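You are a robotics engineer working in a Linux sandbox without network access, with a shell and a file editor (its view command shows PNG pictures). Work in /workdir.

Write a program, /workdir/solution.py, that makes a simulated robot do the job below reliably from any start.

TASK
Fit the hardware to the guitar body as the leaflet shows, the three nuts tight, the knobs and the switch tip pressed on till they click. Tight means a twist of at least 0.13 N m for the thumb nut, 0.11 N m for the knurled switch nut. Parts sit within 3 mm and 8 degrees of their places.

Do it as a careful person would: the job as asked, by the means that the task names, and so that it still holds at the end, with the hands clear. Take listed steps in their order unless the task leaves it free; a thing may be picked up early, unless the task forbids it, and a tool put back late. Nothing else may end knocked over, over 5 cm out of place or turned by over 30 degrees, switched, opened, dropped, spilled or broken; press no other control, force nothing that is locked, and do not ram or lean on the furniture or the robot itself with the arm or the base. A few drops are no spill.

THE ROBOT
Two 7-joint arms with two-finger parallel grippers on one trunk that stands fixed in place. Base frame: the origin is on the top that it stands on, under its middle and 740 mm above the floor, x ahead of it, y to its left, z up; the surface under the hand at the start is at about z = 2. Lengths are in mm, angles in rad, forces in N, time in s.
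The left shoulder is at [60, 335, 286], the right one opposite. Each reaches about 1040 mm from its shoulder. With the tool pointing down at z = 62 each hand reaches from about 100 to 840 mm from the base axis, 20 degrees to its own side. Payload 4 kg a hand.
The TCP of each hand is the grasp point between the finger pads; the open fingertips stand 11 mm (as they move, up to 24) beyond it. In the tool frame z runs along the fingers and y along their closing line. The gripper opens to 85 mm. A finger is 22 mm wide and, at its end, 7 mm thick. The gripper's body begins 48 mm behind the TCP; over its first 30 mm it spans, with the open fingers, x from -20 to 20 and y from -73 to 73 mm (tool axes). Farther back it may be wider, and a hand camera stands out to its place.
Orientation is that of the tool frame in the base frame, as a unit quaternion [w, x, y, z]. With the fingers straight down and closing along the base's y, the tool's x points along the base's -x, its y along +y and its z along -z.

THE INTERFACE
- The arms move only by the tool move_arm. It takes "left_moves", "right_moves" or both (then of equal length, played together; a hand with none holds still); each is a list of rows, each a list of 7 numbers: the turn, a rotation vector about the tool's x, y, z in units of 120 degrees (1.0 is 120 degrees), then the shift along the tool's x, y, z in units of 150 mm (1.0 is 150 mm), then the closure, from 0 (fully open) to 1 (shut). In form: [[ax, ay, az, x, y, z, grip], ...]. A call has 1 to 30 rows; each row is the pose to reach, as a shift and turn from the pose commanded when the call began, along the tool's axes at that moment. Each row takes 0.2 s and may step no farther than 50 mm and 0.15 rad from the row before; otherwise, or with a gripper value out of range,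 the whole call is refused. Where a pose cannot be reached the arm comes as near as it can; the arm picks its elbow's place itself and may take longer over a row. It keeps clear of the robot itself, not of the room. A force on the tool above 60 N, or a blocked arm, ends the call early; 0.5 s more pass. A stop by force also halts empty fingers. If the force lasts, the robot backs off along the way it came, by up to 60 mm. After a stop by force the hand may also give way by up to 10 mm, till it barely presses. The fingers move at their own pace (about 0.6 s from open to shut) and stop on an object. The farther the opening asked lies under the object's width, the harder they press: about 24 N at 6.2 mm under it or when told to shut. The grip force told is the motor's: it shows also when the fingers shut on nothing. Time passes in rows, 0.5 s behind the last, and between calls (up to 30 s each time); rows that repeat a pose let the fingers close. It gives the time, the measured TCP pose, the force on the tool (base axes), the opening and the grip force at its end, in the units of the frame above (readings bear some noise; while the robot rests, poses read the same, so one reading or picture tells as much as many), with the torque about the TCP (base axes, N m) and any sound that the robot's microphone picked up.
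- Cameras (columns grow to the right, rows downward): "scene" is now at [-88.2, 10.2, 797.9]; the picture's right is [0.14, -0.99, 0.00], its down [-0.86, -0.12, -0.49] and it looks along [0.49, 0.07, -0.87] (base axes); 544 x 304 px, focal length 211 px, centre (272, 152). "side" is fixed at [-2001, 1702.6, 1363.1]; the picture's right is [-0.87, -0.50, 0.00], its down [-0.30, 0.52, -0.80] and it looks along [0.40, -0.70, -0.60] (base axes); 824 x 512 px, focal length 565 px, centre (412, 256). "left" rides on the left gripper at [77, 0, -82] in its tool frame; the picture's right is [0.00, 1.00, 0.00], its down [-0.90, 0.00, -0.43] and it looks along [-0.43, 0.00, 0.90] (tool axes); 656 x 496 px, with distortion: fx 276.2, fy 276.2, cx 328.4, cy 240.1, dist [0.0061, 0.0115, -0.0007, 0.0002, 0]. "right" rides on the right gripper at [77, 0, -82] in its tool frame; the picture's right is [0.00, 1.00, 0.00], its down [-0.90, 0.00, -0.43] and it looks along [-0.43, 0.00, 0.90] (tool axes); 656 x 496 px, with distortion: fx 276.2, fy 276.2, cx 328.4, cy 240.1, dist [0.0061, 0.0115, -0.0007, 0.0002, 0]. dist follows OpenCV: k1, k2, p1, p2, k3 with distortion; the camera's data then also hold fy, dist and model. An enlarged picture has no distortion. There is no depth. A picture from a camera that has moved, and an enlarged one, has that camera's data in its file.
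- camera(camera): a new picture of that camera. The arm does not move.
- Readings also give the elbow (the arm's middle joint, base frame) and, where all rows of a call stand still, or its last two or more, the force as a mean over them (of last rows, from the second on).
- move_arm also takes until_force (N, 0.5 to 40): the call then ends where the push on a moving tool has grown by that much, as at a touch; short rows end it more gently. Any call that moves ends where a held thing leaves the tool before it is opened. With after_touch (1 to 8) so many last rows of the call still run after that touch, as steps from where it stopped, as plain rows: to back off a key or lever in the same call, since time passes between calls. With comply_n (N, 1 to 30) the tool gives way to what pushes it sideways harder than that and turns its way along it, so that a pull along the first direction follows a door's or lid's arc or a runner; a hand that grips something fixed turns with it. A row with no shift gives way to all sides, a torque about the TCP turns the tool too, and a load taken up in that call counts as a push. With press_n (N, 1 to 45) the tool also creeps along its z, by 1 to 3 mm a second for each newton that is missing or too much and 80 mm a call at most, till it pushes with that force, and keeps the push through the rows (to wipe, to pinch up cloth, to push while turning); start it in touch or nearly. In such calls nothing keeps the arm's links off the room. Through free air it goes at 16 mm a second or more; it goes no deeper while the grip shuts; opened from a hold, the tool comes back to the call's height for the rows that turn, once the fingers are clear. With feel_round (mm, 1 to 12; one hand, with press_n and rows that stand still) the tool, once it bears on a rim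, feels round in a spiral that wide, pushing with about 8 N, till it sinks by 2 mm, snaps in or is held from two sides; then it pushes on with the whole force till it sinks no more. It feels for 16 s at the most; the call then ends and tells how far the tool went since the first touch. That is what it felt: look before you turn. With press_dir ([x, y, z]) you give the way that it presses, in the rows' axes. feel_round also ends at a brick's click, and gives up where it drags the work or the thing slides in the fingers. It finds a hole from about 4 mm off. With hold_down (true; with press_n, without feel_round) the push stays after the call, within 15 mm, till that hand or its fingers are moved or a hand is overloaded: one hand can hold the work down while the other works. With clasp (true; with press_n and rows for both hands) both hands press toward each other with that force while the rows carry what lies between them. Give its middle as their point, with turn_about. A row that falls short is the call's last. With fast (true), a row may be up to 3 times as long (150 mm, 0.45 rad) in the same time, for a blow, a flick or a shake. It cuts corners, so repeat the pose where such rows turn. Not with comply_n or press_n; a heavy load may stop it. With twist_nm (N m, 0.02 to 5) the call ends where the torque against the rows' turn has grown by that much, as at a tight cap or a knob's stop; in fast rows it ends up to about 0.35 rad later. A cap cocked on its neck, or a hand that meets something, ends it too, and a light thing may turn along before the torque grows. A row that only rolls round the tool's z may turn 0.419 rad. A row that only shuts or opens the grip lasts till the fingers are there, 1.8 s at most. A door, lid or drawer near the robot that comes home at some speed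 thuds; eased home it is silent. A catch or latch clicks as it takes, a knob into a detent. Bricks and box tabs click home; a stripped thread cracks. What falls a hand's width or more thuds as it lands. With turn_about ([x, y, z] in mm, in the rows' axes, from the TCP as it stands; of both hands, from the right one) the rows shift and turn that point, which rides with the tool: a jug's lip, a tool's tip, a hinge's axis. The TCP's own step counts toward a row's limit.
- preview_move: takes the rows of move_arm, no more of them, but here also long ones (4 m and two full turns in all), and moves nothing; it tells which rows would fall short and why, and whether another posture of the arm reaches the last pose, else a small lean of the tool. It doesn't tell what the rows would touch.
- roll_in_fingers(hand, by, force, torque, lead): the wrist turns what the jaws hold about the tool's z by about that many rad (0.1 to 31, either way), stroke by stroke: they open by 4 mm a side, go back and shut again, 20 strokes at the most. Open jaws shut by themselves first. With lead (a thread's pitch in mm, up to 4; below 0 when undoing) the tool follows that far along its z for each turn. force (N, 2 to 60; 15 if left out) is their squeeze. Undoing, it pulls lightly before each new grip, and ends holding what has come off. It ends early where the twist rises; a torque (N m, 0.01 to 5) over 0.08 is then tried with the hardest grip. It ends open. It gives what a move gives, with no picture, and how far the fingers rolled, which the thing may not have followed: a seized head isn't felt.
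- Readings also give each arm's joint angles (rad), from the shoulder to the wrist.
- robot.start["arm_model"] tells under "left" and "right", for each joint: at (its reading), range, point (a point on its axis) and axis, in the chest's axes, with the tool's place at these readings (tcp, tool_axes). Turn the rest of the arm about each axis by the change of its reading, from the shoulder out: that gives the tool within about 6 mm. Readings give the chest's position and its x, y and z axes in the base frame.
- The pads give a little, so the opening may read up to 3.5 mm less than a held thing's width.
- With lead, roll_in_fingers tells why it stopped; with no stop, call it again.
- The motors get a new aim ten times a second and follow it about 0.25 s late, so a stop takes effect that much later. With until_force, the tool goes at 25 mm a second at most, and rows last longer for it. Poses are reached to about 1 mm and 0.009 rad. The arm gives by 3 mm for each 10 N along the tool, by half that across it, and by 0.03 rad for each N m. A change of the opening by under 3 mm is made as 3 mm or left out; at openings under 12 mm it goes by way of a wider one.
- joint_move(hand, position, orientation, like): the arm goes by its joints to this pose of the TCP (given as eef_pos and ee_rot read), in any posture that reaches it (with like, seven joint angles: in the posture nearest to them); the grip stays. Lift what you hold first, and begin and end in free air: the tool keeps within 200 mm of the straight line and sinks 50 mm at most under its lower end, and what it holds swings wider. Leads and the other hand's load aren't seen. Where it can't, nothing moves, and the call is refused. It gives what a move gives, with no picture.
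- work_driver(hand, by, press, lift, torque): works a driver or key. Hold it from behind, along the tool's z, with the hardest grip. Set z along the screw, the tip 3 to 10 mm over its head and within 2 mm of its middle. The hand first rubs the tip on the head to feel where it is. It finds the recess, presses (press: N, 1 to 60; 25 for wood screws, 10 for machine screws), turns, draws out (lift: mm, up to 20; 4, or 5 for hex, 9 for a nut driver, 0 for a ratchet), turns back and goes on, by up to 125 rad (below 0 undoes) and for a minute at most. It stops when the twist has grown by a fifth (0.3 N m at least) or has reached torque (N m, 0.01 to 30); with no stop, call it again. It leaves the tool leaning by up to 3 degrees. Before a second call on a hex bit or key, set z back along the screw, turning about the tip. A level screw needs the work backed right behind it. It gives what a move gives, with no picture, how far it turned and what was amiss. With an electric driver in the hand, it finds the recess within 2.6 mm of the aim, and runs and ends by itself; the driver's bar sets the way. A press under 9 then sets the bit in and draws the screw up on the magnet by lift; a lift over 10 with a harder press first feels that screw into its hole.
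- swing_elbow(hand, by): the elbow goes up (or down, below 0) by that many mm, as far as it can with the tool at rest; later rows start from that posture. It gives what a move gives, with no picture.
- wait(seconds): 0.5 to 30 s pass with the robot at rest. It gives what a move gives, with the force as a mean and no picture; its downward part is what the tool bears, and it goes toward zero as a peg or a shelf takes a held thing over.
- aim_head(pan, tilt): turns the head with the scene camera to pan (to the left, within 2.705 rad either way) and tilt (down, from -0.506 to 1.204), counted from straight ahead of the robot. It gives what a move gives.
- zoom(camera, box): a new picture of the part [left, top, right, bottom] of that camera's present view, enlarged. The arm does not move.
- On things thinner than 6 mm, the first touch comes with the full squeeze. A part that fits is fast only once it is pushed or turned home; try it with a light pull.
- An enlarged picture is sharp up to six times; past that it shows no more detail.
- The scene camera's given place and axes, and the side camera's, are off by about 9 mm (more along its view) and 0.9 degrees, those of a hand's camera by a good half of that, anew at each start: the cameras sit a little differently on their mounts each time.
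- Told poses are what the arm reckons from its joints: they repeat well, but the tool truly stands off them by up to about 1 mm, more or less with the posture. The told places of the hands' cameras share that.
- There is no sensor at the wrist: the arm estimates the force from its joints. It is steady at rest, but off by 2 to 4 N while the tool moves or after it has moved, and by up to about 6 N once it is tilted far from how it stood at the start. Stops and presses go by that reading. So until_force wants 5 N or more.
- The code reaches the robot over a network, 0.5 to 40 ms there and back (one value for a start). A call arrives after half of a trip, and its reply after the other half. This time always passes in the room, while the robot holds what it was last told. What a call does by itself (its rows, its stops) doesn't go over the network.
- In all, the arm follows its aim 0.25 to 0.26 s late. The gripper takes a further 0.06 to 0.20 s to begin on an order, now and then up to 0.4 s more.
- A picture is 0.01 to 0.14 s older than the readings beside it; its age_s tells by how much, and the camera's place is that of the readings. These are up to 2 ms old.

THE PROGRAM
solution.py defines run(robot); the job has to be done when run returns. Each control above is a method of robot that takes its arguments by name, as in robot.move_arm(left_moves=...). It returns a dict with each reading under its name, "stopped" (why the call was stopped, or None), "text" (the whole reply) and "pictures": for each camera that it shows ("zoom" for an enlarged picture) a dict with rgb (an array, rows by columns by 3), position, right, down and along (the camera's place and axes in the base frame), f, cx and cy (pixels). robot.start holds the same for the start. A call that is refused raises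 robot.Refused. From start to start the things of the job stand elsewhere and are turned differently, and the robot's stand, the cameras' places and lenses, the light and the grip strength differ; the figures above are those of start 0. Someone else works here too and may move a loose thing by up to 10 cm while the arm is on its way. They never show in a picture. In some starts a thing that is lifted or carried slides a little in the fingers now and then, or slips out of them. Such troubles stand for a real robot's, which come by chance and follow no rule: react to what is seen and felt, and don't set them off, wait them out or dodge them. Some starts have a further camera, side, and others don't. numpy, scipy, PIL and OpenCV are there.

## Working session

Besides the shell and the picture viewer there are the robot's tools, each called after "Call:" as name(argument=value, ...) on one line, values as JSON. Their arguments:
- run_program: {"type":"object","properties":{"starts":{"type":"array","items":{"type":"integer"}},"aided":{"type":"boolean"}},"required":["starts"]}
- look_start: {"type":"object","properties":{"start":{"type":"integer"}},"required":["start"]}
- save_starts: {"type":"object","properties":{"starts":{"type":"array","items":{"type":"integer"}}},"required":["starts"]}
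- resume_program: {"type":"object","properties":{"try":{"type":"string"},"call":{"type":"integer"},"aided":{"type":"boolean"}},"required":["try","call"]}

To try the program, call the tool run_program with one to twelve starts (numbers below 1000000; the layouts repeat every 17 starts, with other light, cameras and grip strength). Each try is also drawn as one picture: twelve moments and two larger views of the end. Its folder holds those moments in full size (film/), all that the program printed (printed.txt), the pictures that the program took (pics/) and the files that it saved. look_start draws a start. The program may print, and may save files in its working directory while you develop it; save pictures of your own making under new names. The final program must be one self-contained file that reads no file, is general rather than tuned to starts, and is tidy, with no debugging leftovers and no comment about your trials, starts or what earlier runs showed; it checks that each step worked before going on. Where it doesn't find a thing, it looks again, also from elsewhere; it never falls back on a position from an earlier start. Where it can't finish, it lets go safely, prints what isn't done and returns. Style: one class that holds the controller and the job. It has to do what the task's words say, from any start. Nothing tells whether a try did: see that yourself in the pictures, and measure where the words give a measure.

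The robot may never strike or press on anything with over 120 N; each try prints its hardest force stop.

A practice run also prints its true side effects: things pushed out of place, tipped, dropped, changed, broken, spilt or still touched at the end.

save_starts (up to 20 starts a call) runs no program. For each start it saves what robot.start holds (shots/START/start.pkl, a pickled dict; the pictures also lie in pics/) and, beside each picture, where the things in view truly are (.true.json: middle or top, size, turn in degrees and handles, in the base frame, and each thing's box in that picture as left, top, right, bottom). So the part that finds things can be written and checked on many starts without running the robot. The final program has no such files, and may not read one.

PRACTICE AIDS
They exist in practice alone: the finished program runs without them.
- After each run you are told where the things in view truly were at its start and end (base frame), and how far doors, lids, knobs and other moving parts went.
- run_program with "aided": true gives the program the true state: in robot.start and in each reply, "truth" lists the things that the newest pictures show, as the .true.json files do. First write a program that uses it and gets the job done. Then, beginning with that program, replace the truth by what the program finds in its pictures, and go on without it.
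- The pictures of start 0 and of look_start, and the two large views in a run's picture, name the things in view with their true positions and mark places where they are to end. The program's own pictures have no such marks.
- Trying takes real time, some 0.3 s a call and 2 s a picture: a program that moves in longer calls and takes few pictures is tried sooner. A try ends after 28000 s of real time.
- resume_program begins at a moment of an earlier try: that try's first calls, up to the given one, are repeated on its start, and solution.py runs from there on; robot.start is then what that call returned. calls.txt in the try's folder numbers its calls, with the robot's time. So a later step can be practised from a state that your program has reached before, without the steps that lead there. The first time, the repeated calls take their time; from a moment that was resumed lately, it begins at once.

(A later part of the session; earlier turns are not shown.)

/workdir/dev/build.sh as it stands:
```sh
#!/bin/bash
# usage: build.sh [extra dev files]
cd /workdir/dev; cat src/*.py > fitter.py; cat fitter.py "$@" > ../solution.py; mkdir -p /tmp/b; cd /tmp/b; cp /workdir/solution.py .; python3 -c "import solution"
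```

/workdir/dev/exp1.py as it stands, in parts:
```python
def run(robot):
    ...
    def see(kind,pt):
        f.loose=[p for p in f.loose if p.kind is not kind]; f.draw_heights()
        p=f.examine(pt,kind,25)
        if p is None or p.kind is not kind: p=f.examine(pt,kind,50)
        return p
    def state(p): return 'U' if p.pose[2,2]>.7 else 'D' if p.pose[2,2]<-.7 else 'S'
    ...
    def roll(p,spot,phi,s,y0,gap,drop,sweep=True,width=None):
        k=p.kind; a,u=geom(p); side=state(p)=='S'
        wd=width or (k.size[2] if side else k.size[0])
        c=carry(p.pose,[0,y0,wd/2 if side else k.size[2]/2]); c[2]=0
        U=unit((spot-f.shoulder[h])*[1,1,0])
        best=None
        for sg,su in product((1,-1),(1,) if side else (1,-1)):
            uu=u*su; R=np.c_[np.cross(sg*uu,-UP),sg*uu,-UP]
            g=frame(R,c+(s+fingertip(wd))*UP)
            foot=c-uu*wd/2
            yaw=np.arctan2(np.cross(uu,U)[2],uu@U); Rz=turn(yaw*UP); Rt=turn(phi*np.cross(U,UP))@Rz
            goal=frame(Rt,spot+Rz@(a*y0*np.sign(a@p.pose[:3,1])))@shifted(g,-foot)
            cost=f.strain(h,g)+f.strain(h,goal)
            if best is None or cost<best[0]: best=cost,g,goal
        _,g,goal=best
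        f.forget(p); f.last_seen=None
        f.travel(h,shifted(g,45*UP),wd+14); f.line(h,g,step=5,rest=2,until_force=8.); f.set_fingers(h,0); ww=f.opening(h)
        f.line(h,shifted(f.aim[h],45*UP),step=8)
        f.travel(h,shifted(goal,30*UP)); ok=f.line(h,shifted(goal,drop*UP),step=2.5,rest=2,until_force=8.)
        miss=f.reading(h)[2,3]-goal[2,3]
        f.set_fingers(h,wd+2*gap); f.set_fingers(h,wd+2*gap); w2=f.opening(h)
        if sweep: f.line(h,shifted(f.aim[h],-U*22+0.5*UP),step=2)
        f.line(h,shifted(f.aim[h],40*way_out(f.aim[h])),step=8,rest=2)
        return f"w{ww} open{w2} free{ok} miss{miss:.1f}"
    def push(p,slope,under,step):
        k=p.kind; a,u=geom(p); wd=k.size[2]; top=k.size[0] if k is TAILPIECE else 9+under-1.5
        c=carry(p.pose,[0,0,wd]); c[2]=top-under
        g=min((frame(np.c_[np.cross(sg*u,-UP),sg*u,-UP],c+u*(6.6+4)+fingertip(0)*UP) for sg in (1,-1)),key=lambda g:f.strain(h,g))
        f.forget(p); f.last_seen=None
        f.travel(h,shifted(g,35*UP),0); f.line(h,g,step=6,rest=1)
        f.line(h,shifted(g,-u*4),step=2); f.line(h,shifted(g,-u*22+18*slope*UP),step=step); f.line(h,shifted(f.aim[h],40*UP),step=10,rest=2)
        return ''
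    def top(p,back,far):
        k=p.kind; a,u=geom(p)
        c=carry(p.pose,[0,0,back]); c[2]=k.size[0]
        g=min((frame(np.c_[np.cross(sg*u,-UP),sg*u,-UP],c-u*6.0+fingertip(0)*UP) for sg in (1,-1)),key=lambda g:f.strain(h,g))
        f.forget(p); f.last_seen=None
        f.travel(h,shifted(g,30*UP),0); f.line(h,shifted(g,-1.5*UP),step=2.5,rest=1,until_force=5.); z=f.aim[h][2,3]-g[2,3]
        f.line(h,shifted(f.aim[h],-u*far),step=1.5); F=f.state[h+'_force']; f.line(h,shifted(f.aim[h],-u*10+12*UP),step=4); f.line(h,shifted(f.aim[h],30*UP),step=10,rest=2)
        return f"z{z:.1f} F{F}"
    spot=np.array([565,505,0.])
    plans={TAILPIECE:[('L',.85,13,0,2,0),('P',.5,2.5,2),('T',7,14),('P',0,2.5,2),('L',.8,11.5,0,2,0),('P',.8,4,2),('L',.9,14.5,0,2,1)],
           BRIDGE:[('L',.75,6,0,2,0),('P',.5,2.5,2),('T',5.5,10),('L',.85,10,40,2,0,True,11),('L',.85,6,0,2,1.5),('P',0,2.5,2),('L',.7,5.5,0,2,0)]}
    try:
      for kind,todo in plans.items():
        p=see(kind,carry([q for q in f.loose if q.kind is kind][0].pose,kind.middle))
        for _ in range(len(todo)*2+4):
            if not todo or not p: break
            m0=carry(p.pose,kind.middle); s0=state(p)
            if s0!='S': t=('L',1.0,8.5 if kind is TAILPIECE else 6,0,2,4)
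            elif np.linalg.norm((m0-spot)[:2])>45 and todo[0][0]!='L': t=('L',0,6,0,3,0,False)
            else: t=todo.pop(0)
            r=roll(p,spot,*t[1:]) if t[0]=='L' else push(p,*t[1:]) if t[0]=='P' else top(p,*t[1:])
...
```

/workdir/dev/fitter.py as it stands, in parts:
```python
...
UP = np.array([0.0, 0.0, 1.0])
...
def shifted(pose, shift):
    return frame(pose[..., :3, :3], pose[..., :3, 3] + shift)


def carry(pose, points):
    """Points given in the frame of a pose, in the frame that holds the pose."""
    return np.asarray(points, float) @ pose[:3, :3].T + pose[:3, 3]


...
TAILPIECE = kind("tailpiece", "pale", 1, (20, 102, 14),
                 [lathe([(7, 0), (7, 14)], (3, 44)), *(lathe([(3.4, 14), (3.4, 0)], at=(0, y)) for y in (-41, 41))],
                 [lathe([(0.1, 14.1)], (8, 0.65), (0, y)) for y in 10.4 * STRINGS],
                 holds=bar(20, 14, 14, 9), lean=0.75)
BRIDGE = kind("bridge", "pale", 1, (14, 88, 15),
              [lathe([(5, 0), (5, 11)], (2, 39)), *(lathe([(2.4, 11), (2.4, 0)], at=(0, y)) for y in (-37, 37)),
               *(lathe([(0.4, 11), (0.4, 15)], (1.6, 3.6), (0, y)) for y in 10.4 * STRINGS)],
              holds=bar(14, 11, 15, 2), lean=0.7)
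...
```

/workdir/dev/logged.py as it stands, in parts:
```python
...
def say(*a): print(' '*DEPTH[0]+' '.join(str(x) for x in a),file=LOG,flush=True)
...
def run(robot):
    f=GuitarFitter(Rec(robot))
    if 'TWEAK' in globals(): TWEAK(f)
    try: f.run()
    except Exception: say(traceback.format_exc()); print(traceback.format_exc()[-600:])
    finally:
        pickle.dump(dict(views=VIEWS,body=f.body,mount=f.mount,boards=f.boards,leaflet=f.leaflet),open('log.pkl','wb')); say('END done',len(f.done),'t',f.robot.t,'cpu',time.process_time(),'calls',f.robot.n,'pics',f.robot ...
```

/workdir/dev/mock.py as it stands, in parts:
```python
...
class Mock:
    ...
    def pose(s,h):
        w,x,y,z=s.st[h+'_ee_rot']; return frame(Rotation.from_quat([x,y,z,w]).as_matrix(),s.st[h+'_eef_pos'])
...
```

Call:
run_program(starts=[5], aided=true)

```text
start 5: the program crashed; ended at 38 s after 16 calls; force stops 0; side effects: none; picture: runs/017_start5/film.png
truly, at the start (base frame, mm): guitar body middle [337.0, 51.0, 37.0], turned -87.0 degrees; humbucker middle [380.0, -312.0, 31.0], turned -175.0 degrees; pickup ring middle [594.0, -343.0, 4.0], turned 144.0 degrees; bridge post middle [554.0, 397.0, 16.0], turned -169.0 degrees; humbucker middle [259.0, -352.0, 26.0], turned -23.0 degrees; pickup ring middle [483.0, -361.0, 16.0], turned 170.0 degrees; bridge middle [443.0, 308.0, 7.0], turned 89.0 degrees; tailpiece middle [449.0, 467.0, 10.0], turned -90.0 degrees; switch ring middle [483.0, -229.0, 27.0], turned -90.0 degrees; black volume knob middle [435.0, 386.0, 9.0], turned -56.0 degrees; cream tone knob middle [385.0, 504.0, 9.0], turned 97.0 degrees; black volume knob middle [315.0, 369.0, 27.0], turned 95.0 degrees; cream tone knob middle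 [347.0, 426.0, 27.0], turned 107.0 degrees; knurled switch nut middle [426.0, -377.0, 4.0], turned 32.0 degrees; guitar leaflet middle [634.0, 62.0, 133.0], turned -91.0 degrees; knob board middle [273.0, 397.0, 9.0], turned -90.0 degrees
truly, at the end (base frame, mm): guitar body middle [337.0, 51.0, 37.0], turned -87.0 degrees; humbucker middle [380.0, -312.0, 31.0], turned -175.0 degrees; pickup ring middle [594.0, -343.0, 4.0], turned 144.0 degrees; bridge post middle [554.0, 397.0, 16.0], turned -169.0 degrees; humbucker middle [259.0, -352.0, 26.0], turned -23.0 degrees; pickup ring middle [483.0, -361.0, 16.0], turned 170.0 degrees; bridge middle [443.0, 308.0, 7.0], turned 89.0 degrees; tailpiece middle [449.0, 467.0, 10.0], turned -90.0 degrees; switch ring middle [483.0, -229.0, 27.0], turned -90.0 degrees; black volume knob middle [435.0, 386.0, 9.0], turned -56.0 degrees; cream tone knob middle [385.0, 504.0, 9.0], turned 97.0 degrees; black volume knob middle [315.0, 369.0, 27.0], turned 95.0 degrees; cream tone knob middle [347.0, 426.0, 27.0], turned 107.0 degrees; knurled switch nut middle [426.0, -377.0, 4.0], turned 32.0 degrees; switch tip middle [216.0, -223.0, 6.0], turned -13.0 degrees; patch plug middle [114.0, -719.0, 6.0], turned 4.0 degrees
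Traceback (most recent call last):
  File "solution.py", line 1952, in run
    plans={TAILPIECE:[('L',.85,13,0,2,0),('P',.5,2.5,2),('T',7,14),('P',0,2.5,2),('L',.8,11.5,0,2,0),('P',.8,4,2),('L',.9,14.5,0,2,1)],
          ^^^^^^^^^^^^^^^^^^^^^^^^^^^^^^^^^^^^^^^^^^^^^^^^^^^^^^^^^^^^^^^^^^^^^^^^^^^^^^^^^^^^^^^^^^^^^^^^^^^^^^^^^^^^^^^^^^^^^^^^^^^^^
TypeError: unhashable type: 'types.SimpleNamespace'
```

```bash
cd /workdir/dev; python3 - <<'E'
s=open('exp1.py').read()
s=s.replace("plans={TAILPIECE:[","plans=[(TAILPIECE,[").replace("14.5,0,2,1)],\n           BRIDGE:[","14.5,0,2,1)]),\n           (BRIDGE,[").replace("('L',.7,5.5,0,2,0)]}","('L',.7,5.5,0,2,0)])]").replace("in plans.items()","in plans")
open('exp1.py','w').write(s)
E
./build.sh logged.py exp1.py
```

```text
(no output)
```

Call:
run_program(starts=[5], aided=true)

```text
start 5: the program ran to its end; ended at 1159 s after 535 calls; force stops 0; side effects: none; picture: runs/018_start5/film.png
truly, at the start (base frame, mm): guitar body middle [337.0, 51.0, 37.0], turned -87.0 degrees; humbucker middle [380.0, -312.0, 31.0], turned -175.0 degrees; pickup ring middle [594.0, -343.0, 4.0], turned 144.0 degrees; bridge post middle [554.0, 397.0, 16.0], turned -169.0 degrees; humbucker middle [259.0, -352.0, 26.0], turned -23.0 degrees; pickup ring middle [483.0, -361.0, 16.0], turned 170.0 degrees; bridge middle [443.0, 308.0, 7.0], turned 89.0 degrees; tailpiece middle [449.0, 467.0, 10.0], turned -90.0 degrees; switch ring middle [483.0, -229.0, 27.0], turned -90.0 degrees; black volume knob middle [435.0, 386.0, 9.0], turned -56.0 degrees; cream tone knob middle [385.0, 504.0, 9.0], turned 97.0 degrees; black volume knob middle [315.0, 369.0, 27.0], turned 95.0 degrees; cream tone knob middle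 [347.0, 426.0, 27.0], turned 107.0 degrees; knurled switch nut middle [426.0, -377.0, 4.0], turned 32.0 degrees; guitar leaflet middle [634.0, 62.0, 133.0], turned -91.0 degrees; knob board middle [273.0, 397.0, 9.0], turned -90.0 degrees
truly, at the end (base frame, mm): guitar body middle [337.0, 51.0, 37.0], turned -87.0 degrees; humbucker middle [380.0, -312.0, 31.0], turned -175.0 degrees; pickup ring middle [594.0, -343.0, 4.0], turned 144.0 degrees; bridge post middle [554.0, 397.0, 16.0], turned -169.0 degrees; humbucker middle [259.0, -352.0, 26.0], turned -23.0 degrees; pickup ring middle [483.0, -361.0, 16.0], turned 170.0 degrees; bridge middle [567.0, 504.0, 7.0], turned 20.0 degrees; tailpiece middle [628.0, 562.0, 7.0], turned -18.0 degrees; switch ring middle [483.0, -229.0, 27.0], turned -90.0 degrees; black volume knob middle [435.0, 386.0, 9.0], turned -56.0 degrees; cream tone knob middle [385.0, 504.0, 9.0], turned 97.0 degrees; black volume knob middle [313.0, 369.0, 27.0], turned 95.0 degrees; cream tone knob middle [344.0, 426.0, 27.0], turned 107.0 degrees; knurled switch nut middle [426.0, -377.0, 4.0], turned 32.0 degrees; switch tip middle [216.0, -223.0, 6.0], turned -13.0 degrees; filter capacitor middle [435.0, 598.0, 50.0], turned -90.0 degrees
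U ('L', 1.0, 8.5, 0, 2, 4) w19.9 open24.0 freeTrue miss4.5 -> U moved [2.21 0.49 7.  ] 0.86
EXP tailpiece U ('L', 1.0, 8.5, 0, 2, 4) w19.9 open24.0 freeTrue miss3.7 -> U moved [3.57 1.55 6.35] 0.86
EXP tailpiece U ('L', 1.0, 8.5, 0, 2, 4) w19.9 open24.0 freeTrue miss3.4 -> U moved [3.69 0.23 6.41] 0.90
EXP tailpiece U ('L', 1.0, 8.5, 0, 2, 4) w19.9 open24.0 freeTrue miss3.8 -> U moved [ 0.79 -0.42  6.46] 0.89
EXP tailpiece U ('L', 1.0, 8.5, 0, 2, 4) w19.9 open24.0 freeTrue miss4.3 -> U moved [-0.25 -3.78  6.73] 0.77
EXP tailpiece U ('L', 1.0, 8.5, 0, 2, 4) w19.9 open24.0 freeTrue miss4.1 -> U moved [0.7  1.23 6.51] 0.85
EXP tailpiece U ('L', 1.0, 8.5, 0, 2, 4) w19.9 open24.0 freeTrue miss3.6 -> U moved [-0.23 -0.21  6.33] 0.84
EXP tailpiece U ('L', 1.0, 8.5, 0, 2, 4) w19.9 open24.0 freeTrue miss4.5 -> U moved [1.98 0.67 6.15] 0.89
EXP tailpiece U ('L', 1.0, 8.5, 0, 2, 4) w19.9 open24.0 freeTrue miss4.1 -> U moved [-0.93 -0.31  6.33] 0.89
EXP tailpiece U ('L', 1.0, 8.5, 0, 2, 4) w19.9 open24.0 freeTrue miss3.8 -> U moved [ 0.27 -0.16  6.49] 0.89
EXP tailpiece U ('L', 1.0, 8.5, 0, 2, 4) w19.9 open24.0 freeTrue miss3.7 -> U moved [2.87 0.83 6.21] 0.86
EXP tailpiece U ('L', 1.0, 8.5, 0, 2, 4) w19.9 open24.0 freeTrue miss4.3 -> U moved [0.86 4.11 6.6 ] 0.83
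EXP tailpiece U ('L', 1.0, 8.5, 0, 2, 4) w0.0 open24.0 freeTrue miss4.0 -> lost
EXP bridge S ('L', 0.75, 6, 0, 2, 0) w14.4 open19.2 freeTrue miss-0.2 -> U moved [-5.63 -2.24  6.53] 0.75
EXP bridge U ('L', 1.0, 6, 0, 2, 4) w13.9 open18.0 freeTrue miss4.9 -> U moved [-0.4  -0.11  6.59] 0.71
EXP bridge U ('L', 1.0, 6, 0, 2, 4) w13.9 open18.0 freeTrue miss4.0 -> U moved [-0.52  0.16  6.77] 0.73
EXP bridge U ('L', 1.0, 6, 0, 2, 4) w13.9 open17.5 freeTrue miss4.3 -> U moved [ 0.93 -0.5   6.42] 0.72
EXP bridge U ('L', 1.0, 6, 0, 2, 4) w13.9 open18.0 freeTrue miss4.5 -> U moved [2.07 1.24 6.54] 0.57
EXP bridge U ('L', 1.0, 6, 0, 2, 4) w13.9 open18.0 freeTrue miss4.2 -> U moved [ 2.47 -2.24  6.24] 0.56
Traceback (most recent call last):
  File "solution.py", line 1963, in run
    r=roll(p,spot,*t[1:]) if t[0]=='L' else push(p,*t[1:]) if t[0]=='P' else top(p,*t[1:])
      ~~~~^^^^^^^^^^^^^^^
  File "solution.py", line 1927, in roll
    f.travel(h,shifted(g,45*UP),wd+14); f.line(h,g,step=5,rest=2,until_force=8.); f.set_fingers(h,0); ww=f.opening(h)
    ~~~~~~~~^^^^^^^^^^^^^^^^^^^^^^^^^^
  File "solution.py", line 1053, in travel
    raise RuntimeError("the arm cannot get there")
RuntimeError: the arm cannot get there
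```

```bash
cd /workdir/dev; grep EXP /workdir/runs/018_start5/log.txt | head -2; python3 - <<'E'
s=open('exp1.py').read()
a=s.index("    plans=[(TAIL"); 
s=s[:a]+'''    import os
    for me in range(99):
        try: os.mkdir(f'/tmp/exp_{me}'); break
        except FileExistsError: pass
    TL=[[('L',x,12,0,2,0) for x in (.45,.53,.61,.69,.77,.85)],[('P',.5,2.5,2)]*2,[('T',7,14)]*2,[('P',0,2.5,2)]*2,[('L',x,12,0,2,0,False) for x in (.61,.69,.77,.85)],[('P',.8,4,2)]*2][me%6]
    BL=[[('L',x,6,0,2,0) for x in (.5,.57,.64,.71,.78)],[('P',.5,2.5,2)]*2,[('T',5.5,10)]*2,[('P',0,2.5,2)]*2,[('L',x,6,0,2,0,False) for x in (.64,.71,.78)],[('L',.85,6,0,2,2),('L',.8,6,0,2,1),('L',.75,6,0,2,0)]][me%6]
    for kind,todo,spot in [(TAILPIECE,TL,np.array([600,490,0.])),(BRIDGE,BL,np.array([520,490,0.]))]:
      try:
        p=see(kind,carry([q for q in f.loose if q.kind is kind][0].pose,kind.middle))
        for _ in range(len(todo)+1):
            if not todo or not p or state(p)!='S': break
            m0=carry(p.pose,kind.middle); s0=state(p)
            if np.linalg.norm((m0-spot)[:2])>45 and todo[0][0]!='L': t=('L',0,6,0,3,0,False)
            else: t=todo.pop(0)
            r=roll(p,spot,*t[1:]) if t[0]=='L' else push(p,*t[1:]) if t[0]=='P' else top(p,*t[1:])
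            p=see(kind,spot if t[0]=='L' else m0)
            line=f"EXP {kind.name} {s0} {t} {r} -> "+(f"{state(p)} moved {carry(p.pose,kind.middle)-(spot if t[0]=='L' else m0)} {p.share:.2f}" if p else 'lost'); say(line); print(line)
      except Exception: print(traceback.format_exc()[-300:])
'''
open('exp1.py','w').write(s)
E
rm -rf /tmp/exp_*; ./build.sh logged.py exp1.py
```

```text
EXP tailpiece S ('L', 0.85, 13, 0, 2, 0) w13.9 open18.0 freeTrue miss0.0 -> U moved [-5.09 -1.37  6.88] 0.79
EXP tailpiece U ('L', 1.0, 8.5, 0, 2, 4) w19.9 open24.0 freeTrue miss4.5 -> U moved [ 0.32 -0.09  6.88] 0.85
```

Call:
run_program(starts=[5,5,5,5,5,5], aided=true)

```text
start 5: the program ran to its end; ended at 309 s after 162 calls; force stops 0; side effects: none; picture: runs/019_start5/film.png
truly, at the start (base frame, mm): guitar body middle [337.0, 51.0, 37.0], turned -87.0 degrees; humbucker middle [380.0, -312.0, 31.0], turned -175.0 degrees; pickup ring middle [594.0, -343.0, 4.0], turned 144.0 degrees; bridge post middle [554.0, 397.0, 16.0], turned -169.0 degrees; humbucker middle [259.0, -352.0, 26.0], turned -23.0 degrees; pickup ring middle [483.0, -361.0, 16.0], turned 170.0 degrees; bridge middle [443.0, 308.0, 7.0], turned 89.0 degrees; tailpiece middle [449.0, 467.0, 10.0], turned -90.0 degrees; switch ring middle [483.0, -229.0, 27.0], turned -90.0 degrees; black volume knob middle [435.0, 386.0, 9.0], turned -56.0 degrees; cream tone knob middle [385.0, 504.0, 9.0], turned 97.0 degrees; black volume knob middle [315.0, 369.0, 27.0], turned 95.0 degrees; cream tone knob middle [347.0, 426.0, 27.0], turned 107.0 degrees; knurled switch nut middle [426.0, -377.0, 4.0], turned 32.0 degrees; guitar leaflet middle [634.0, 62.0, 133.0], turned -91.0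 degrees; knob board middle [273.0, 397.0, 9.0], turned -90.0 degrees
truly, at the end (base frame, mm): guitar body middle [337.0, 51.0, 37.0], turned -87.0 degrees; humbucker middle [380.0, -312.0, 31.0], turned -175.0 degrees; pickup ring middle [594.0, -343.0, 4.0], turned 144.0 degrees; bridge post middle [554.0, 397.0, 16.0], turned -169.0 degrees; humbucker middle [259.0, -352.0, 26.0], turned -23.0 degrees; pickup ring middle [483.0, -361.0, 16.0], turned 170.0 degrees; bridge middle [528.0, 494.0, 7.0], turned 47.0 degrees; tailpiece middle [595.0, 489.0, 7.0], turned -164.0 degrees; switch ring middle [483.0, -229.0, 27.0], turned -90.0 degrees; black volume knob middle [435.0, 386.0, 9.0], turned -56.0 degrees; cream tone knob middle [385.0, 504.0, 9.0], turned 97.0 degrees; black volume knob middle [315.0, 369.0, 27.0], turned 95.0 degrees; cream tone knob middle [347.0, 426.0, 27.0], turned 107.0 degrees; knurled switch nut middle [426.0, -377.0, 4.0], turned 32.0 degrees; switch tip middle [216.0, -223.0, 6.0], turned -13.0 degrees; filter capacitor middle [435.0, 598.0, 50.0], turned -90.0 degrees
EXP tailpiece S ('L', 0.45, 12, 0, 2, 0) w13.9 open18.0 freeTrue miss0.6 -> U moved [-5.83 -2.25  6.27] 0.81
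EXP bridge S ('L', 0.5, 6, 0, 2, 0) w14.4 open19.7 freeTrue miss0.2 -> S moved [7.64 3.82 6.66] 0.61
EXP bridge S ('L', 0.57, 6, 0, 2, 0) w14.4 open18.7 freeTrue miss-0.3 -> S moved [7.92 2.95 6.65] 0.61
EXP bridge S ('L', 0.64, 6, 0, 2, 0) w14.4 open18.7 freeTrue miss0.2 -> S moved [9.28 2.53 6.65] 0.52
EXP bridge S ('L', 0.71, 6, 0, 2, 0) w14.4 open19.2 freeTrue miss0.2 -> S moved [9.17 2.64 6.5 ] 0.58
EXP bridge S ('L', 0.78, 6, 0, 2, 0) w14.4 open18.7 freeTrue miss0.2 -> S moved [7.93 2.64 6.69] 0.57
```

```bash
cd /workdir/dev; python3 - <<'E'
s=open('exp1.py').read()
a=s.index("    TL=[["); b=s.index("    for kind,todo,spot")
s=s[:a]+'''    TL=[[('P',.5,2.5,2),('P',.8,4,2)],[('T',7,14),('T',5,12)],[('P',0,2.5,2)],[]][me%4]
    BL=[[('P',.5,2.5,2),('P',.8,3.5,2),('P',.25,2.5,2)],[('T',5.5,10),('T',4,10),('T',7,12)],[('L',.85,10,40,2,0,True,11),('L',.75,9,40,2,0,True,11)],[('L',.6,8,40,2,0,True,11),('L',.7,9,40,2,0,True,11),('L',.8,10,40,2,0,True,11)]][me%4]
'''+s[b:]
s=s.replace("top=k.size[0] if k is TAILPIECE else 9+under-1.5","top=k.size[0]; wd=14 if k is TAILPIECE else 11")
s=s.replace("c+u*(6.6+4)+","c+u*(6.6+6)+").replace("f.line(h,shifted(g,-u*4),step=2); f.line(h,shifted(g,-u*22+18*slope*UP),step=step)","f.line(h,shifted(g,-u*6),step=2); f.line(h,shifted(g,-u*24+18*slope*UP),step=step)")
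s=s.replace("np.array([520,490,0.])","np.array([525,480,0.])").replace("np.array([600,490,0.])","np.array([630,480,0.])")
open('exp1.py','w').write(s)
E
rm -rf /tmp/exp_*; ./build.sh logged.py exp1.py
```

```text
(no output)
```

Call:
run_program(starts=[5,22,39,56], aided=true)

```text
start 5: the program ran to its end; ended at 255 s after 102 calls; force stops 0; side effects: none; picture: runs/020_start5/film.png
truly, at the start (base frame, mm): guitar body middle [337.0, 51.0, 37.0], turned -87.0 degrees; humbucker middle [380.0, -312.0, 31.0], turned -175.0 degrees; pickup ring middle [594.0, -343.0, 4.0], turned 144.0 degrees; bridge post middle [554.0, 397.0, 16.0], turned -169.0 degrees; humbucker middle [259.0, -352.0, 26.0], turned -23.0 degrees; pickup ring middle [483.0, -361.0, 16.0], turned 170.0 degrees; bridge middle [443.0, 308.0, 7.0], turned 89.0 degrees; tailpiece middle [449.0, 467.0, 10.0], turned -90.0 degrees; switch ring middle [483.0, -229.0, 27.0], turned -90.0 degrees; black volume knob middle [435.0, 386.0, 9.0], turned -56.0 degrees; cream tone knob middle [385.0, 504.0, 9.0], turned 97.0 degrees; black volume knob middle [315.0, 369.0, 27.0], turned 95.0 degrees; cream tone knob middle [347.0, 426.0, 27.0], turned 107.0 degrees; knurled switch nut middle [426.0, -377.0, 4.0], turned 32.0 degrees; guitar leaflet middle [634.0, 62.0, 133.0], turned -91.0 degrees; knob board middle [273.0, 397.0, 9.0], turned -90.0 degrees
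truly, at the end (base frame, mm): guitar body middle [337.0, 51.0, 37.0], turned -87.0 degrees; humbucker middle [380.0, -312.0, 31.0], turned -175.0 degrees; pickup ring middle [594.0, -343.0, 4.0], turned 144.0 degrees; bridge post middle [554.0, 397.0, 16.0], turned -169.0 degrees; humbucker middle [259.0, -352.0, 26.0], turned -23.0 degrees; pickup ring middle [483.0, -361.0, 16.0], turned 170.0 degrees; bridge middle [414.0, 301.0, 7.0], turned 90.0 degrees; tailpiece middle [621.0, 478.0, 10.0], turned 90.0 degrees; switch ring middle [483.0, -229.0, 27.0], turned -90.0 degrees; black volume knob middle [435.0, 386.0, 9.0], turned -56.0 degrees; cream tone knob middle [385.0, 504.0, 9.0], turned 97.0 degrees; black volume knob middle [315.0, 369.0, 27.0], turned 95.0 degrees; cream tone knob middle [347.0, 426.0, 27.0], turned 107.0 degrees; knurled switch nut middle [426.0, -377.0, 4.0], turned 32.0 degrees; switch tip middle [216.0, -223.0, 6.0], turned -13.0 degrees; filter capacitor middle [435.0, 598.0, 50.0], turned -90.0 degrees
EXP tailpiece S ('L', 0, 6, 0, 3, 0, False) w13.9 open20.4 freeFalse miss4.9 -> S moved [6.89 2.06 9.59] 0.78
EXP tailpiece S ('P', 0, 2.5, 2)  -> S moved [-16.75  -4.5   -0.44] 0.66
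EXP bridge S ('L', 0.85, 10, 40, 2, 0, True, 11) w0.0 open14.9 freeTrue miss0.4 -> lost

start 22: the program ran to its end; ended at 128 s after 58 calls; force stops 0; side effects: none; picture: runs/020_start22/film.png
truly, at the start (base frame, mm): guitar body middle [337.0, 51.0, 37.0], turned -87.0 degrees; humbucker middle [380.0, -312.0, 31.0], turned -174.0 degrees; pickup ring middle [594.0, -343.0, 4.0], turned 144.0 degrees; bridge post middle [554.0, 397.0, 16.0], turned -169.0 degrees; humbucker middle [259.0, -352.0, 26.0], turned -23.0 degrees; pickup ring middle [483.0, -361.0, 16.0], turned 170.0 degrees; bridge middle [443.0, 308.0, 7.0], turned 89.0 degrees; tailpiece middle [449.0, 467.0, 10.0], turned -90.0 degrees; switch ring middle [483.0, -229.0, 27.0], turned -90.0 degrees; thumb nut middle [259.0, 466.0, 24.0], turned 39.0 degrees; black volume knob middle [435.0, 386.0, 9.0], turned -56.0 degrees; cream tone knob middle [385.0, 504.0, 9.0], turned 97.0 degrees; black volume knob middle [315.0, 370.0, 27.0], turned 95.0 degrees; cream tone knob middle [346.0, 426.0, 27.0], turned 107.0 degrees; knurled switch nut middle [426.0, -377.0, 4.0], turned 32.0 degrees; switch tip middle [216.0, -223.0, 6.0], turned -13.0 degrees
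truly, at the end (base frame, mm): guitar body middle [337.0, 51.0, 37.0], turned -87.0 degrees; humbucker middle [380.0, -312.0, 31.0], turned -174.0 degrees; pickup ring middle [594.0, -343.0, 4.0], turned 144.0 degrees; bridge post middle [554.0, 397.0, 16.0], turned -169.0 degrees; humbucker middle [259.0, -352.0, 26.0], turned -23.0 degrees; pickup ring middle [483.0, -361.0, 16.0], turned 170.0 degrees; bridge post middle [216.0, 488.0, 8.0], turned -176.0 degrees; bridge middle [443.0, 308.0, 7.0], turned 89.0 degrees; tailpiece middle [449.0, 467.0, 10.0], turned -89.0 degrees; switch ring middle [483.0, -229.0, 27.0], turned -90.0 degrees; thumb nut middle [259.0, 466.0, 24.0], turned 39.0 degrees; black volume knob middle [435.0, 386.0, 9.0], turned -56.0 degrees; cream tone knob middle [385.0, 504.0, 9.0], turned 97.0 degrees; black volume knob middle [315.0, 370.0, 27.0], turned 95.0 degrees; cream tone knob middle [346.0, 426.0, 27.0], turned 107.0 degrees; knurled switch nut middle [426.0, -377.0, 4.0], turned 32.0 degrees
EXP bridge S ('L', 0.6, 8, 40, 2, 0, True, 11) w0.0 open14.8 freeTrue miss0.1 -> lost

start 39: the program ran to its end; ended at 284 s after 123 calls; force stops 0; side effects: none; picture: runs/020_start39/film.png
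truly, at the start (base frame, mm): guitar body middle [337.0, 51.0, 37.0], turned -87.0 degrees; humbucker middle [380.0, -312.0, 31.0], turned -174.0 degrees; pickup ring middle [594.0, -343.0, 4.0], turned 144.0 degrees; bridge post middle [554.0, 397.0, 16.0], turned -169.0 degrees; humbucker middle [259.0, -352.0, 26.0], turned -23.0 degrees; pickup ring middle [483.0, -361.0, 16.0], turned 170.0 degrees; bridge middle [443.0, 308.0, 7.0], turned 89.0 degrees; tailpiece middle [449.0, 467.0, 10.0], turned -90.0 degrees; switch ring middle [483.0, -229.0, 27.0], turned -90.0 degrees; black volume knob middle [435.0, 386.0, 9.0], turned -56.0 degrees; cream tone knob middle [385.0, 504.0, 9.0], turned 97.0 degrees; black volume knob middle [315.0, 370.0, 27.0], turned 95.0 degrees; cream tone knob middle [346.0, 426.0, 27.0], turned 107.0 degrees; knurled switch nut middle [426.0, -377.0, 4.0], turned 32.0 degrees; switch tip middle [216.0, -223.0, 6.0], turned -13.0 degrees; knob board middle [273.0, 397.0, 9.0], turned -90.0 degrees
truly, at the end (base frame, mm): guitar body middle [337.0, 51.0, 37.0], turned -87.0 degrees; humbucker middle [380.0, -312.0, 31.0], turned -174.0 degrees; pickup ring middle [594.0, -343.0, 4.0], turned 144.0 degrees; bridge post middle [554.0, 397.0, 16.0], turned -169.0 degrees; humbucker middle [259.0, -352.0, 26.0], turned -23.0 degrees; pickup ring middle [483.0, -361.0, 16.0], turned 170.0 degrees; bridge middle [533.0, 480.0, 7.0], turned 24.0 degrees; tailpiece middle [479.0, 419.0, 10.0], turned -2.0 degrees; switch ring middle [483.0, -229.0, 27.0], turned -90.0 degrees; black volume knob middle [435.0, 386.0, 9.0], turned -56.0 degrees; cream tone knob middle [385.0, 504.0, 9.0], turned 97.0 degrees; black volume knob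 middle [315.0, 370.0, 27.0], turned 95.0 degrees; cream tone knob middle [346.0, 426.0, 27.0], turned 107.0 degrees; knurled switch nut middle [426.0, -377.0, 4.0], turned 32.0 degrees; switch tip middle [216.0, -223.0, 6.0], turned -13.0 degrees; filter capacitor middle [435.0, 598.0, 50.0], turned -90.0 degrees
EXP tailpiece S ('L', 0, 6, 0, 3, 0, False) w0.0 open20.0 freeTrue miss-0.8 -> lost
EXP bridge S ('L', 0, 6, 0, 3, 0, False) w14.3 open21.3 freeTrue miss-0.6 -> S moved [7.2  1.28 6.6 ] 0.57
EXP bridge S ('T', 5.5, 10) z-1.5 F[1.0, -0.7, -0.4] -> S moved [-0.19  0.44 -0.25] 0.56
EXP bridge S ('T', 4, 10) z-1.5 F[0.0, -2.7, 1.0] -> S moved [1.1  0.08 0.2 ] 0.58
EXP bridge S ('T', 7, 12) z-1.5 F[-0.2, -0.6, 0.1] -> S moved [-0.91 -0.29 -0.15] 0.55

start 56: the program ran to its end; ended at 300 s after 149 calls; force stops 0; side effects: none; picture: runs/020_start56/film.png
truly, at the start (base frame, mm): guitar body middle [337.0, 51.0, 37.0], turned -87.0 degrees; humbucker middle [380.0, -312.0, 31.0], turned -174.0 degrees; pickup ring middle [594.0, -343.0, 4.0], turned 144.0 degrees; bridge post middle [554.0, 397.0, 16.0], turned -169.0 degrees; humbucker middle [259.0, -352.0, 26.0], turned -23.0 degrees; pickup ring middle [483.0, -361.0, 16.0], turned 170.0 degrees; bridge middle [443.0, 308.0, 7.0], turned 89.0 degrees; tailpiece middle [449.0, 467.0, 10.0], turned -90.0 degrees; switch ring middle [483.0, -229.0, 27.0], turned -90.0 degrees; thumb nut middle [259.0, 466.0, 24.0], turned 39.0 degrees; black volume knob middle [435.0, 386.0, 9.0], turned -56.0 degrees; cream tone knob middle [385.0, 504.0, 9.0], turned 97.0 degrees; black volume knob middle [315.0, 370.0, 27.0], turned 95.0 degrees; cream tone knob middle [346.0, 426.0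, 27.0], turned 107.0 degrees; knurled switch nut middle [426.0, -377.0, 4.0], turned 32.0 degrees; guitar leaflet middle [634.0, 63.0, 133.0], turned -91.0 degrees
truly, at the end (base frame, mm): guitar body middle [337.0, 51.0, 37.0], turned -87.0 degrees; humbucker middle [380.0, -312.0, 31.0], turned -174.0 degrees; pickup ring middle [594.0, -343.0, 4.0], turned 144.0 degrees; bridge post middle [554.0, 397.0, 16.0], turned -169.0 degrees; humbucker middle [259.0, -352.0, 26.0], turned -23.0 degrees; pickup ring middle [483.0, -361.0, 16.0], turned 170.0 degrees; bridge middle [527.0, 481.0, 7.0], turned 26.0 degrees; tailpiece middle [636.0, 481.0, 10.0], turned 94.0 degrees; thumb nut middle [259.0, 466.0, 24.0], turned 39.0 degrees; black volume knob middle [435.0, 386.0, 9.0], turned -56.0 degrees; cream tone knob middle [385.0, 504.0, 9.0], turned 97.0 degrees; black volume knob middle [315.0, 370.0, 27.0], turned 95.0 degrees; cream tone knob middle [346.0, 426.0, 27.0], turned 107.0 degrees; knurled switch nut middle [426.0, -377.0, 4.0], turned 32.0 degrees; switch tip middle [216.0, -223.0, 6.0], turned -13.0 degrees; filter capacitor middle [435.0, 598.0, 50.0], turned -90.0 degrees
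EXP tailpiece S ('L', 0, 6, 0, 3, 0, False) w14.1 open20.5 freeTrue miss4.2 -> S moved [7.78 1.36 9.01] 0.70
EXP tailpiece S ('P', 0.5, 2.5, 2)  -> S moved [-0.53  0.14  0.23] 0.75
EXP tailpiece S ('P', 0.8, 4, 2)  -> S moved [-1.28 -0.46  0.08] 0.76
EXP bridge S ('L', 0, 6, 0, 3, 0, False) w14.4 open21.1 freeTrue miss0.5 -> S moved [6.78 2.92 6.8 ] 0.61
EXP bridge S ('P', 0.5, 2.5, 2)  -> S moved [-1.04 -0.48 -0.33] 0.61
EXP bridge S ('P', 0.8, 3.5, 2)  -> S moved [-1.59 -0.68  0.31] 0.57
EXP bridge S ('P', 0.25, 2.5, 2)  -> S moved [-2.8  -1.05 -0.44] 0.61
```

```bash
cd /workdir/dev; grep -vE "find_pose|unwind|joint_move" /workdir/runs/020_start22/log.txt | sed -n '/examine/,$p' | cut -c1-250 | head -50; echo; grep -vE "find_pose|unwind|joint_move" /workdir/runs/020_start5/log.txt | sed -n '/EXP tailpiece S (.P/,$p' | cut -c1-250 | head -22
```

```text
examine [[450.27 467.12   8.87] tailpiece 25] #16 t40.0 cpu5
 pic v4 left at [384. 499. 100.] tilt9 aimerr [0.22 0.27 0.01] q[-0.5  0.4 -0.   2.2 -0.1  0.4  0.2]
 pic v5 left at [379. 414. 110.] tilt0 aimerr [ 0.17  0.1  -0.75] q[-0.3  0.4 -0.1  2.2  0.1  0.6  0.2]
 pic v6 left at [456. 472. 101.] tilt9 aimerr [-0.56 -0.    0.06] q[-0.4  0.6 -0.1  1.7  0.   0.9  0.3]
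 = {kind=tailpiece pose=<[442.55 467.6    9.58] z[ 1.   -0.04  0.01] yaw13.78> merit=121.926 share=0.68}
  examined TRUE [449.0, 467.0, 10.0] yaw-90.0 T90 z[0.0, 20.0] est [449.55 467.34   9.66] tailpiece 0.68 z[ 1.   -0.04  0.01]
examine [[444.12 307.47   6.57] bridge 25] #25 t54.2 cpu13
 pic v7 left at [374. 360. 110.] tilt0 aimerr [ 1.22 -0.16 -0.23] q[-0.2  0.3 -0.1  2.2  0.1  0.6  0. ]
 pic v8 left at [373. 254. 110.] tilt0 aimerr [ 0.12 -0.28 -0.23] q[ 0.2  0.4 -0.1  2.2  0.1  0.6 -0.3]
 pic v9 left at [374. 362. 104.] tilt19 aimerr [-0.68 -0.16  0.6 ] q[-0.4  0.5 -0.1  2.  -0.2  0.9  0.1]
 = {kind=bridge pose=<[443.63 300.62   6.04] z[-0.01  1.    0.01] yaw75.16> merit=121.589 share=0.547}
  examined TRUE [443.0, 308.0, 7.0] yaw89.0 T90 z[0.0, 14.0] est [443.59 308.12   6.09] bridge 0.55 z[-0.01  1.    0.01]
#37 move_arm left [8.] -> t89.3 [404.0, 305.5, 41.0] F[1.4, 0.4, 0.6] M[-0.05, 0.1, 0.03] w24.4 STOP=stopped in row 10 (left hand): the force on the tool changed by as much as was asked; the comma {}
#42 move_arm left [8.] -> t100.2 [498.2, 514.2, 30.6] F[1.2, 0.6, -0.5] M[-0.17, 0.01, 0.09] w0.0 STOP=None {}
examine [[525. 480.   0.] bridge 25] #46 t107.0 cpu32
 pic v10 left at [489. 563. 110.] tilt9 aimerr [-1.29  0.43  0.08] q[-0.9  0.6 -0.6  1.8  0.5  0.7  0.8]
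 pic v11 left at [462. 465. 106.] tilt0 aimerr [-0.02 -0.   -0.4 ] q[-0.7  0.6 -0.6  1.9  0.4  0.8  0.6]
  examined nothing for bridge at [525. 480.   0.]
examine [[525. 480.   0.] bridge 50] #52 t113.2 cpu43
 pic v12 left at [475. 555. 111.] tilt0 aimerr [-0.75  0.26  0.41] q[-0.8  0.7 -0.5  1.7  0.4  0.9  0.5]
 pic v13 left at [440. 455. 110.] tilt0 aimerr [ 0.47  0.11 -0.32] q[-0.7  0.5 -0.5  1.9  0.4  0.8  0.3]
  examined nothing for bridge at [525. 480.   0.]
EXP bridge S ('L', 0.6, 8, 40, 2, 0, True, 11) w0.0 open14.8 freeTrue miss0.1 -> lost

EXP tailpiece S ('P', 0, 2.5, 2)  -> S moved [-16.75  -4.5   -0.44] 0.66
examine [[444.12 307.47   6.57] bridge 25] #60 t112.6 cpu26
 pic v13 left at [360. 334. 111.] tilt0 aimerr [0.8  0.25 0.32] q[ 0.   0.3  0.   2.3 -0.   0.6 -0.3]
 pic v14 left at [394. 233. 110.] tilt0 aimerr [-0.64  0.12 -0.55] q[ 0.3  0.4  0.   2.1 -0.   0.6 -0.6]
 pic v15 left at [373. 361. 103.] tilt19 aimerr [-0.25 -0.32 -0.49] q[-0.4  0.5 -0.1  2.  -0.2  0.9  0.1]
 = {kind=bridge pose=<[442.81 299.79   6.81] z[-0.01  1.    0.01] yaw96.41> merit=127.731 share=0.564}
  examined TRUE [443.0, 308.0, 7.0] yaw89.0 T90 z[0.0, 14.0] est [442.74 307.29   6.91] bridge 0.56 z[-0.01  1.    0.01]
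#73 move_arm left [8.] -> t157.5 [402.7, 304.9, 40.8] F[-0.2, -0.2, 0.8] M[0.1, 0.05, 0.0] w25.2 STOP=stopped in row 11 (left hand): the force on the tool changed by as much as was asked; the comma {}
#80 move_arm left [8.] -> t182.6 [491.7, 512.1, 27.8] F[-0.7, 0.4, 0.3] M[0.08, -0.24, 0.01] w0.0 STOP=None {}
examine [[525. 480.   0.] bridge 25] #84 t189.2 cpu46
 pic v16 left at [576. 467. 115.] tilt9 aimerr [ 0.59 -0.86  0.21] q[-0.   0.6  0.4  1.7 -0.3  0.7 -1.6]
 pic v17 left at [535. 371.  87.] tilt19 aimerr [ 0.12 -0.28  0.93] q[ 0.3  0.8  0.5  1.5 -0.1  1.1 -2. ]
  examined nothing for bridge at [525. 480.   0.]
examine [[525. 480.   0.] bridge 50] #93 t216.2 cpu55
 pic v18 left at [558. 452. 111.] tilt9 aimerr [ 0.29 -0.35 -0.64] q[-0.   0.8  0.4  1.4 -0.3  1.2 -1.6]
 pic v19 left at [535. 371.  87.] tilt19 aimerr [-0.02  0.35  0.67] q[ 0.3  0.8  0.5  1.5 -0.1  1.1 -1.9]
 pic v20 left at [500. 446.  76.] tilt9 aimerr [-0.07 -0.6   0.16] q[ 0.   0.6  0.4  2.  -0.5  0.5 -1.8]
  examined nothing for bridge at [525. 480.   0.]
EXP bridge S ('L', 0.85, 10, 40, 2, 0, True, 11) w0.0 open14.9 freeTrue miss0.4 -> lost
```

```bash
cd /workdir/dev; python3 - <<'E'
s=open('exp1.py').read()
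a=s.index("    TL=[["); b=s.index("    for kind,todo,spot")
s=s[:a]+'''    TL=[[('L',.6,10,0,2,0)],[('L',.7,11,0,2,0)],[('L',.8,12,0,2,0)],[('L',.7,11,0,2,2)]][me%4]
    E=lambda phi,s,drop=0:('L',phi,s,-41,2,drop,True,11)
    BL=[[E(.5,7),E(.6,8),E(.7,9),E(.8,10)],[E(.6,8),E(.7,9),E(.8,10)],[E(.7,9),E(.8,10)],[E(.8,10),E(.85,10)]][me%4]
'''+s[b:]
s=s.replace("np.array([525,480,0.])","np.array([515,500,0.])").replace("np.array([630,480,0.])","np.array([605,490,0.])")
s=s.replace("c=carry(p.pose,[0,y0,","y0=y0*(-1 if p.pose[0,1]>0 else 1)\n        c=carry(p.pose,[0,y0,")
open('exp1.py','w').write(s)
E
rm -rf /tmp/exp_*; ./build.sh logged.py exp1.py
```

```text
(no output)
```

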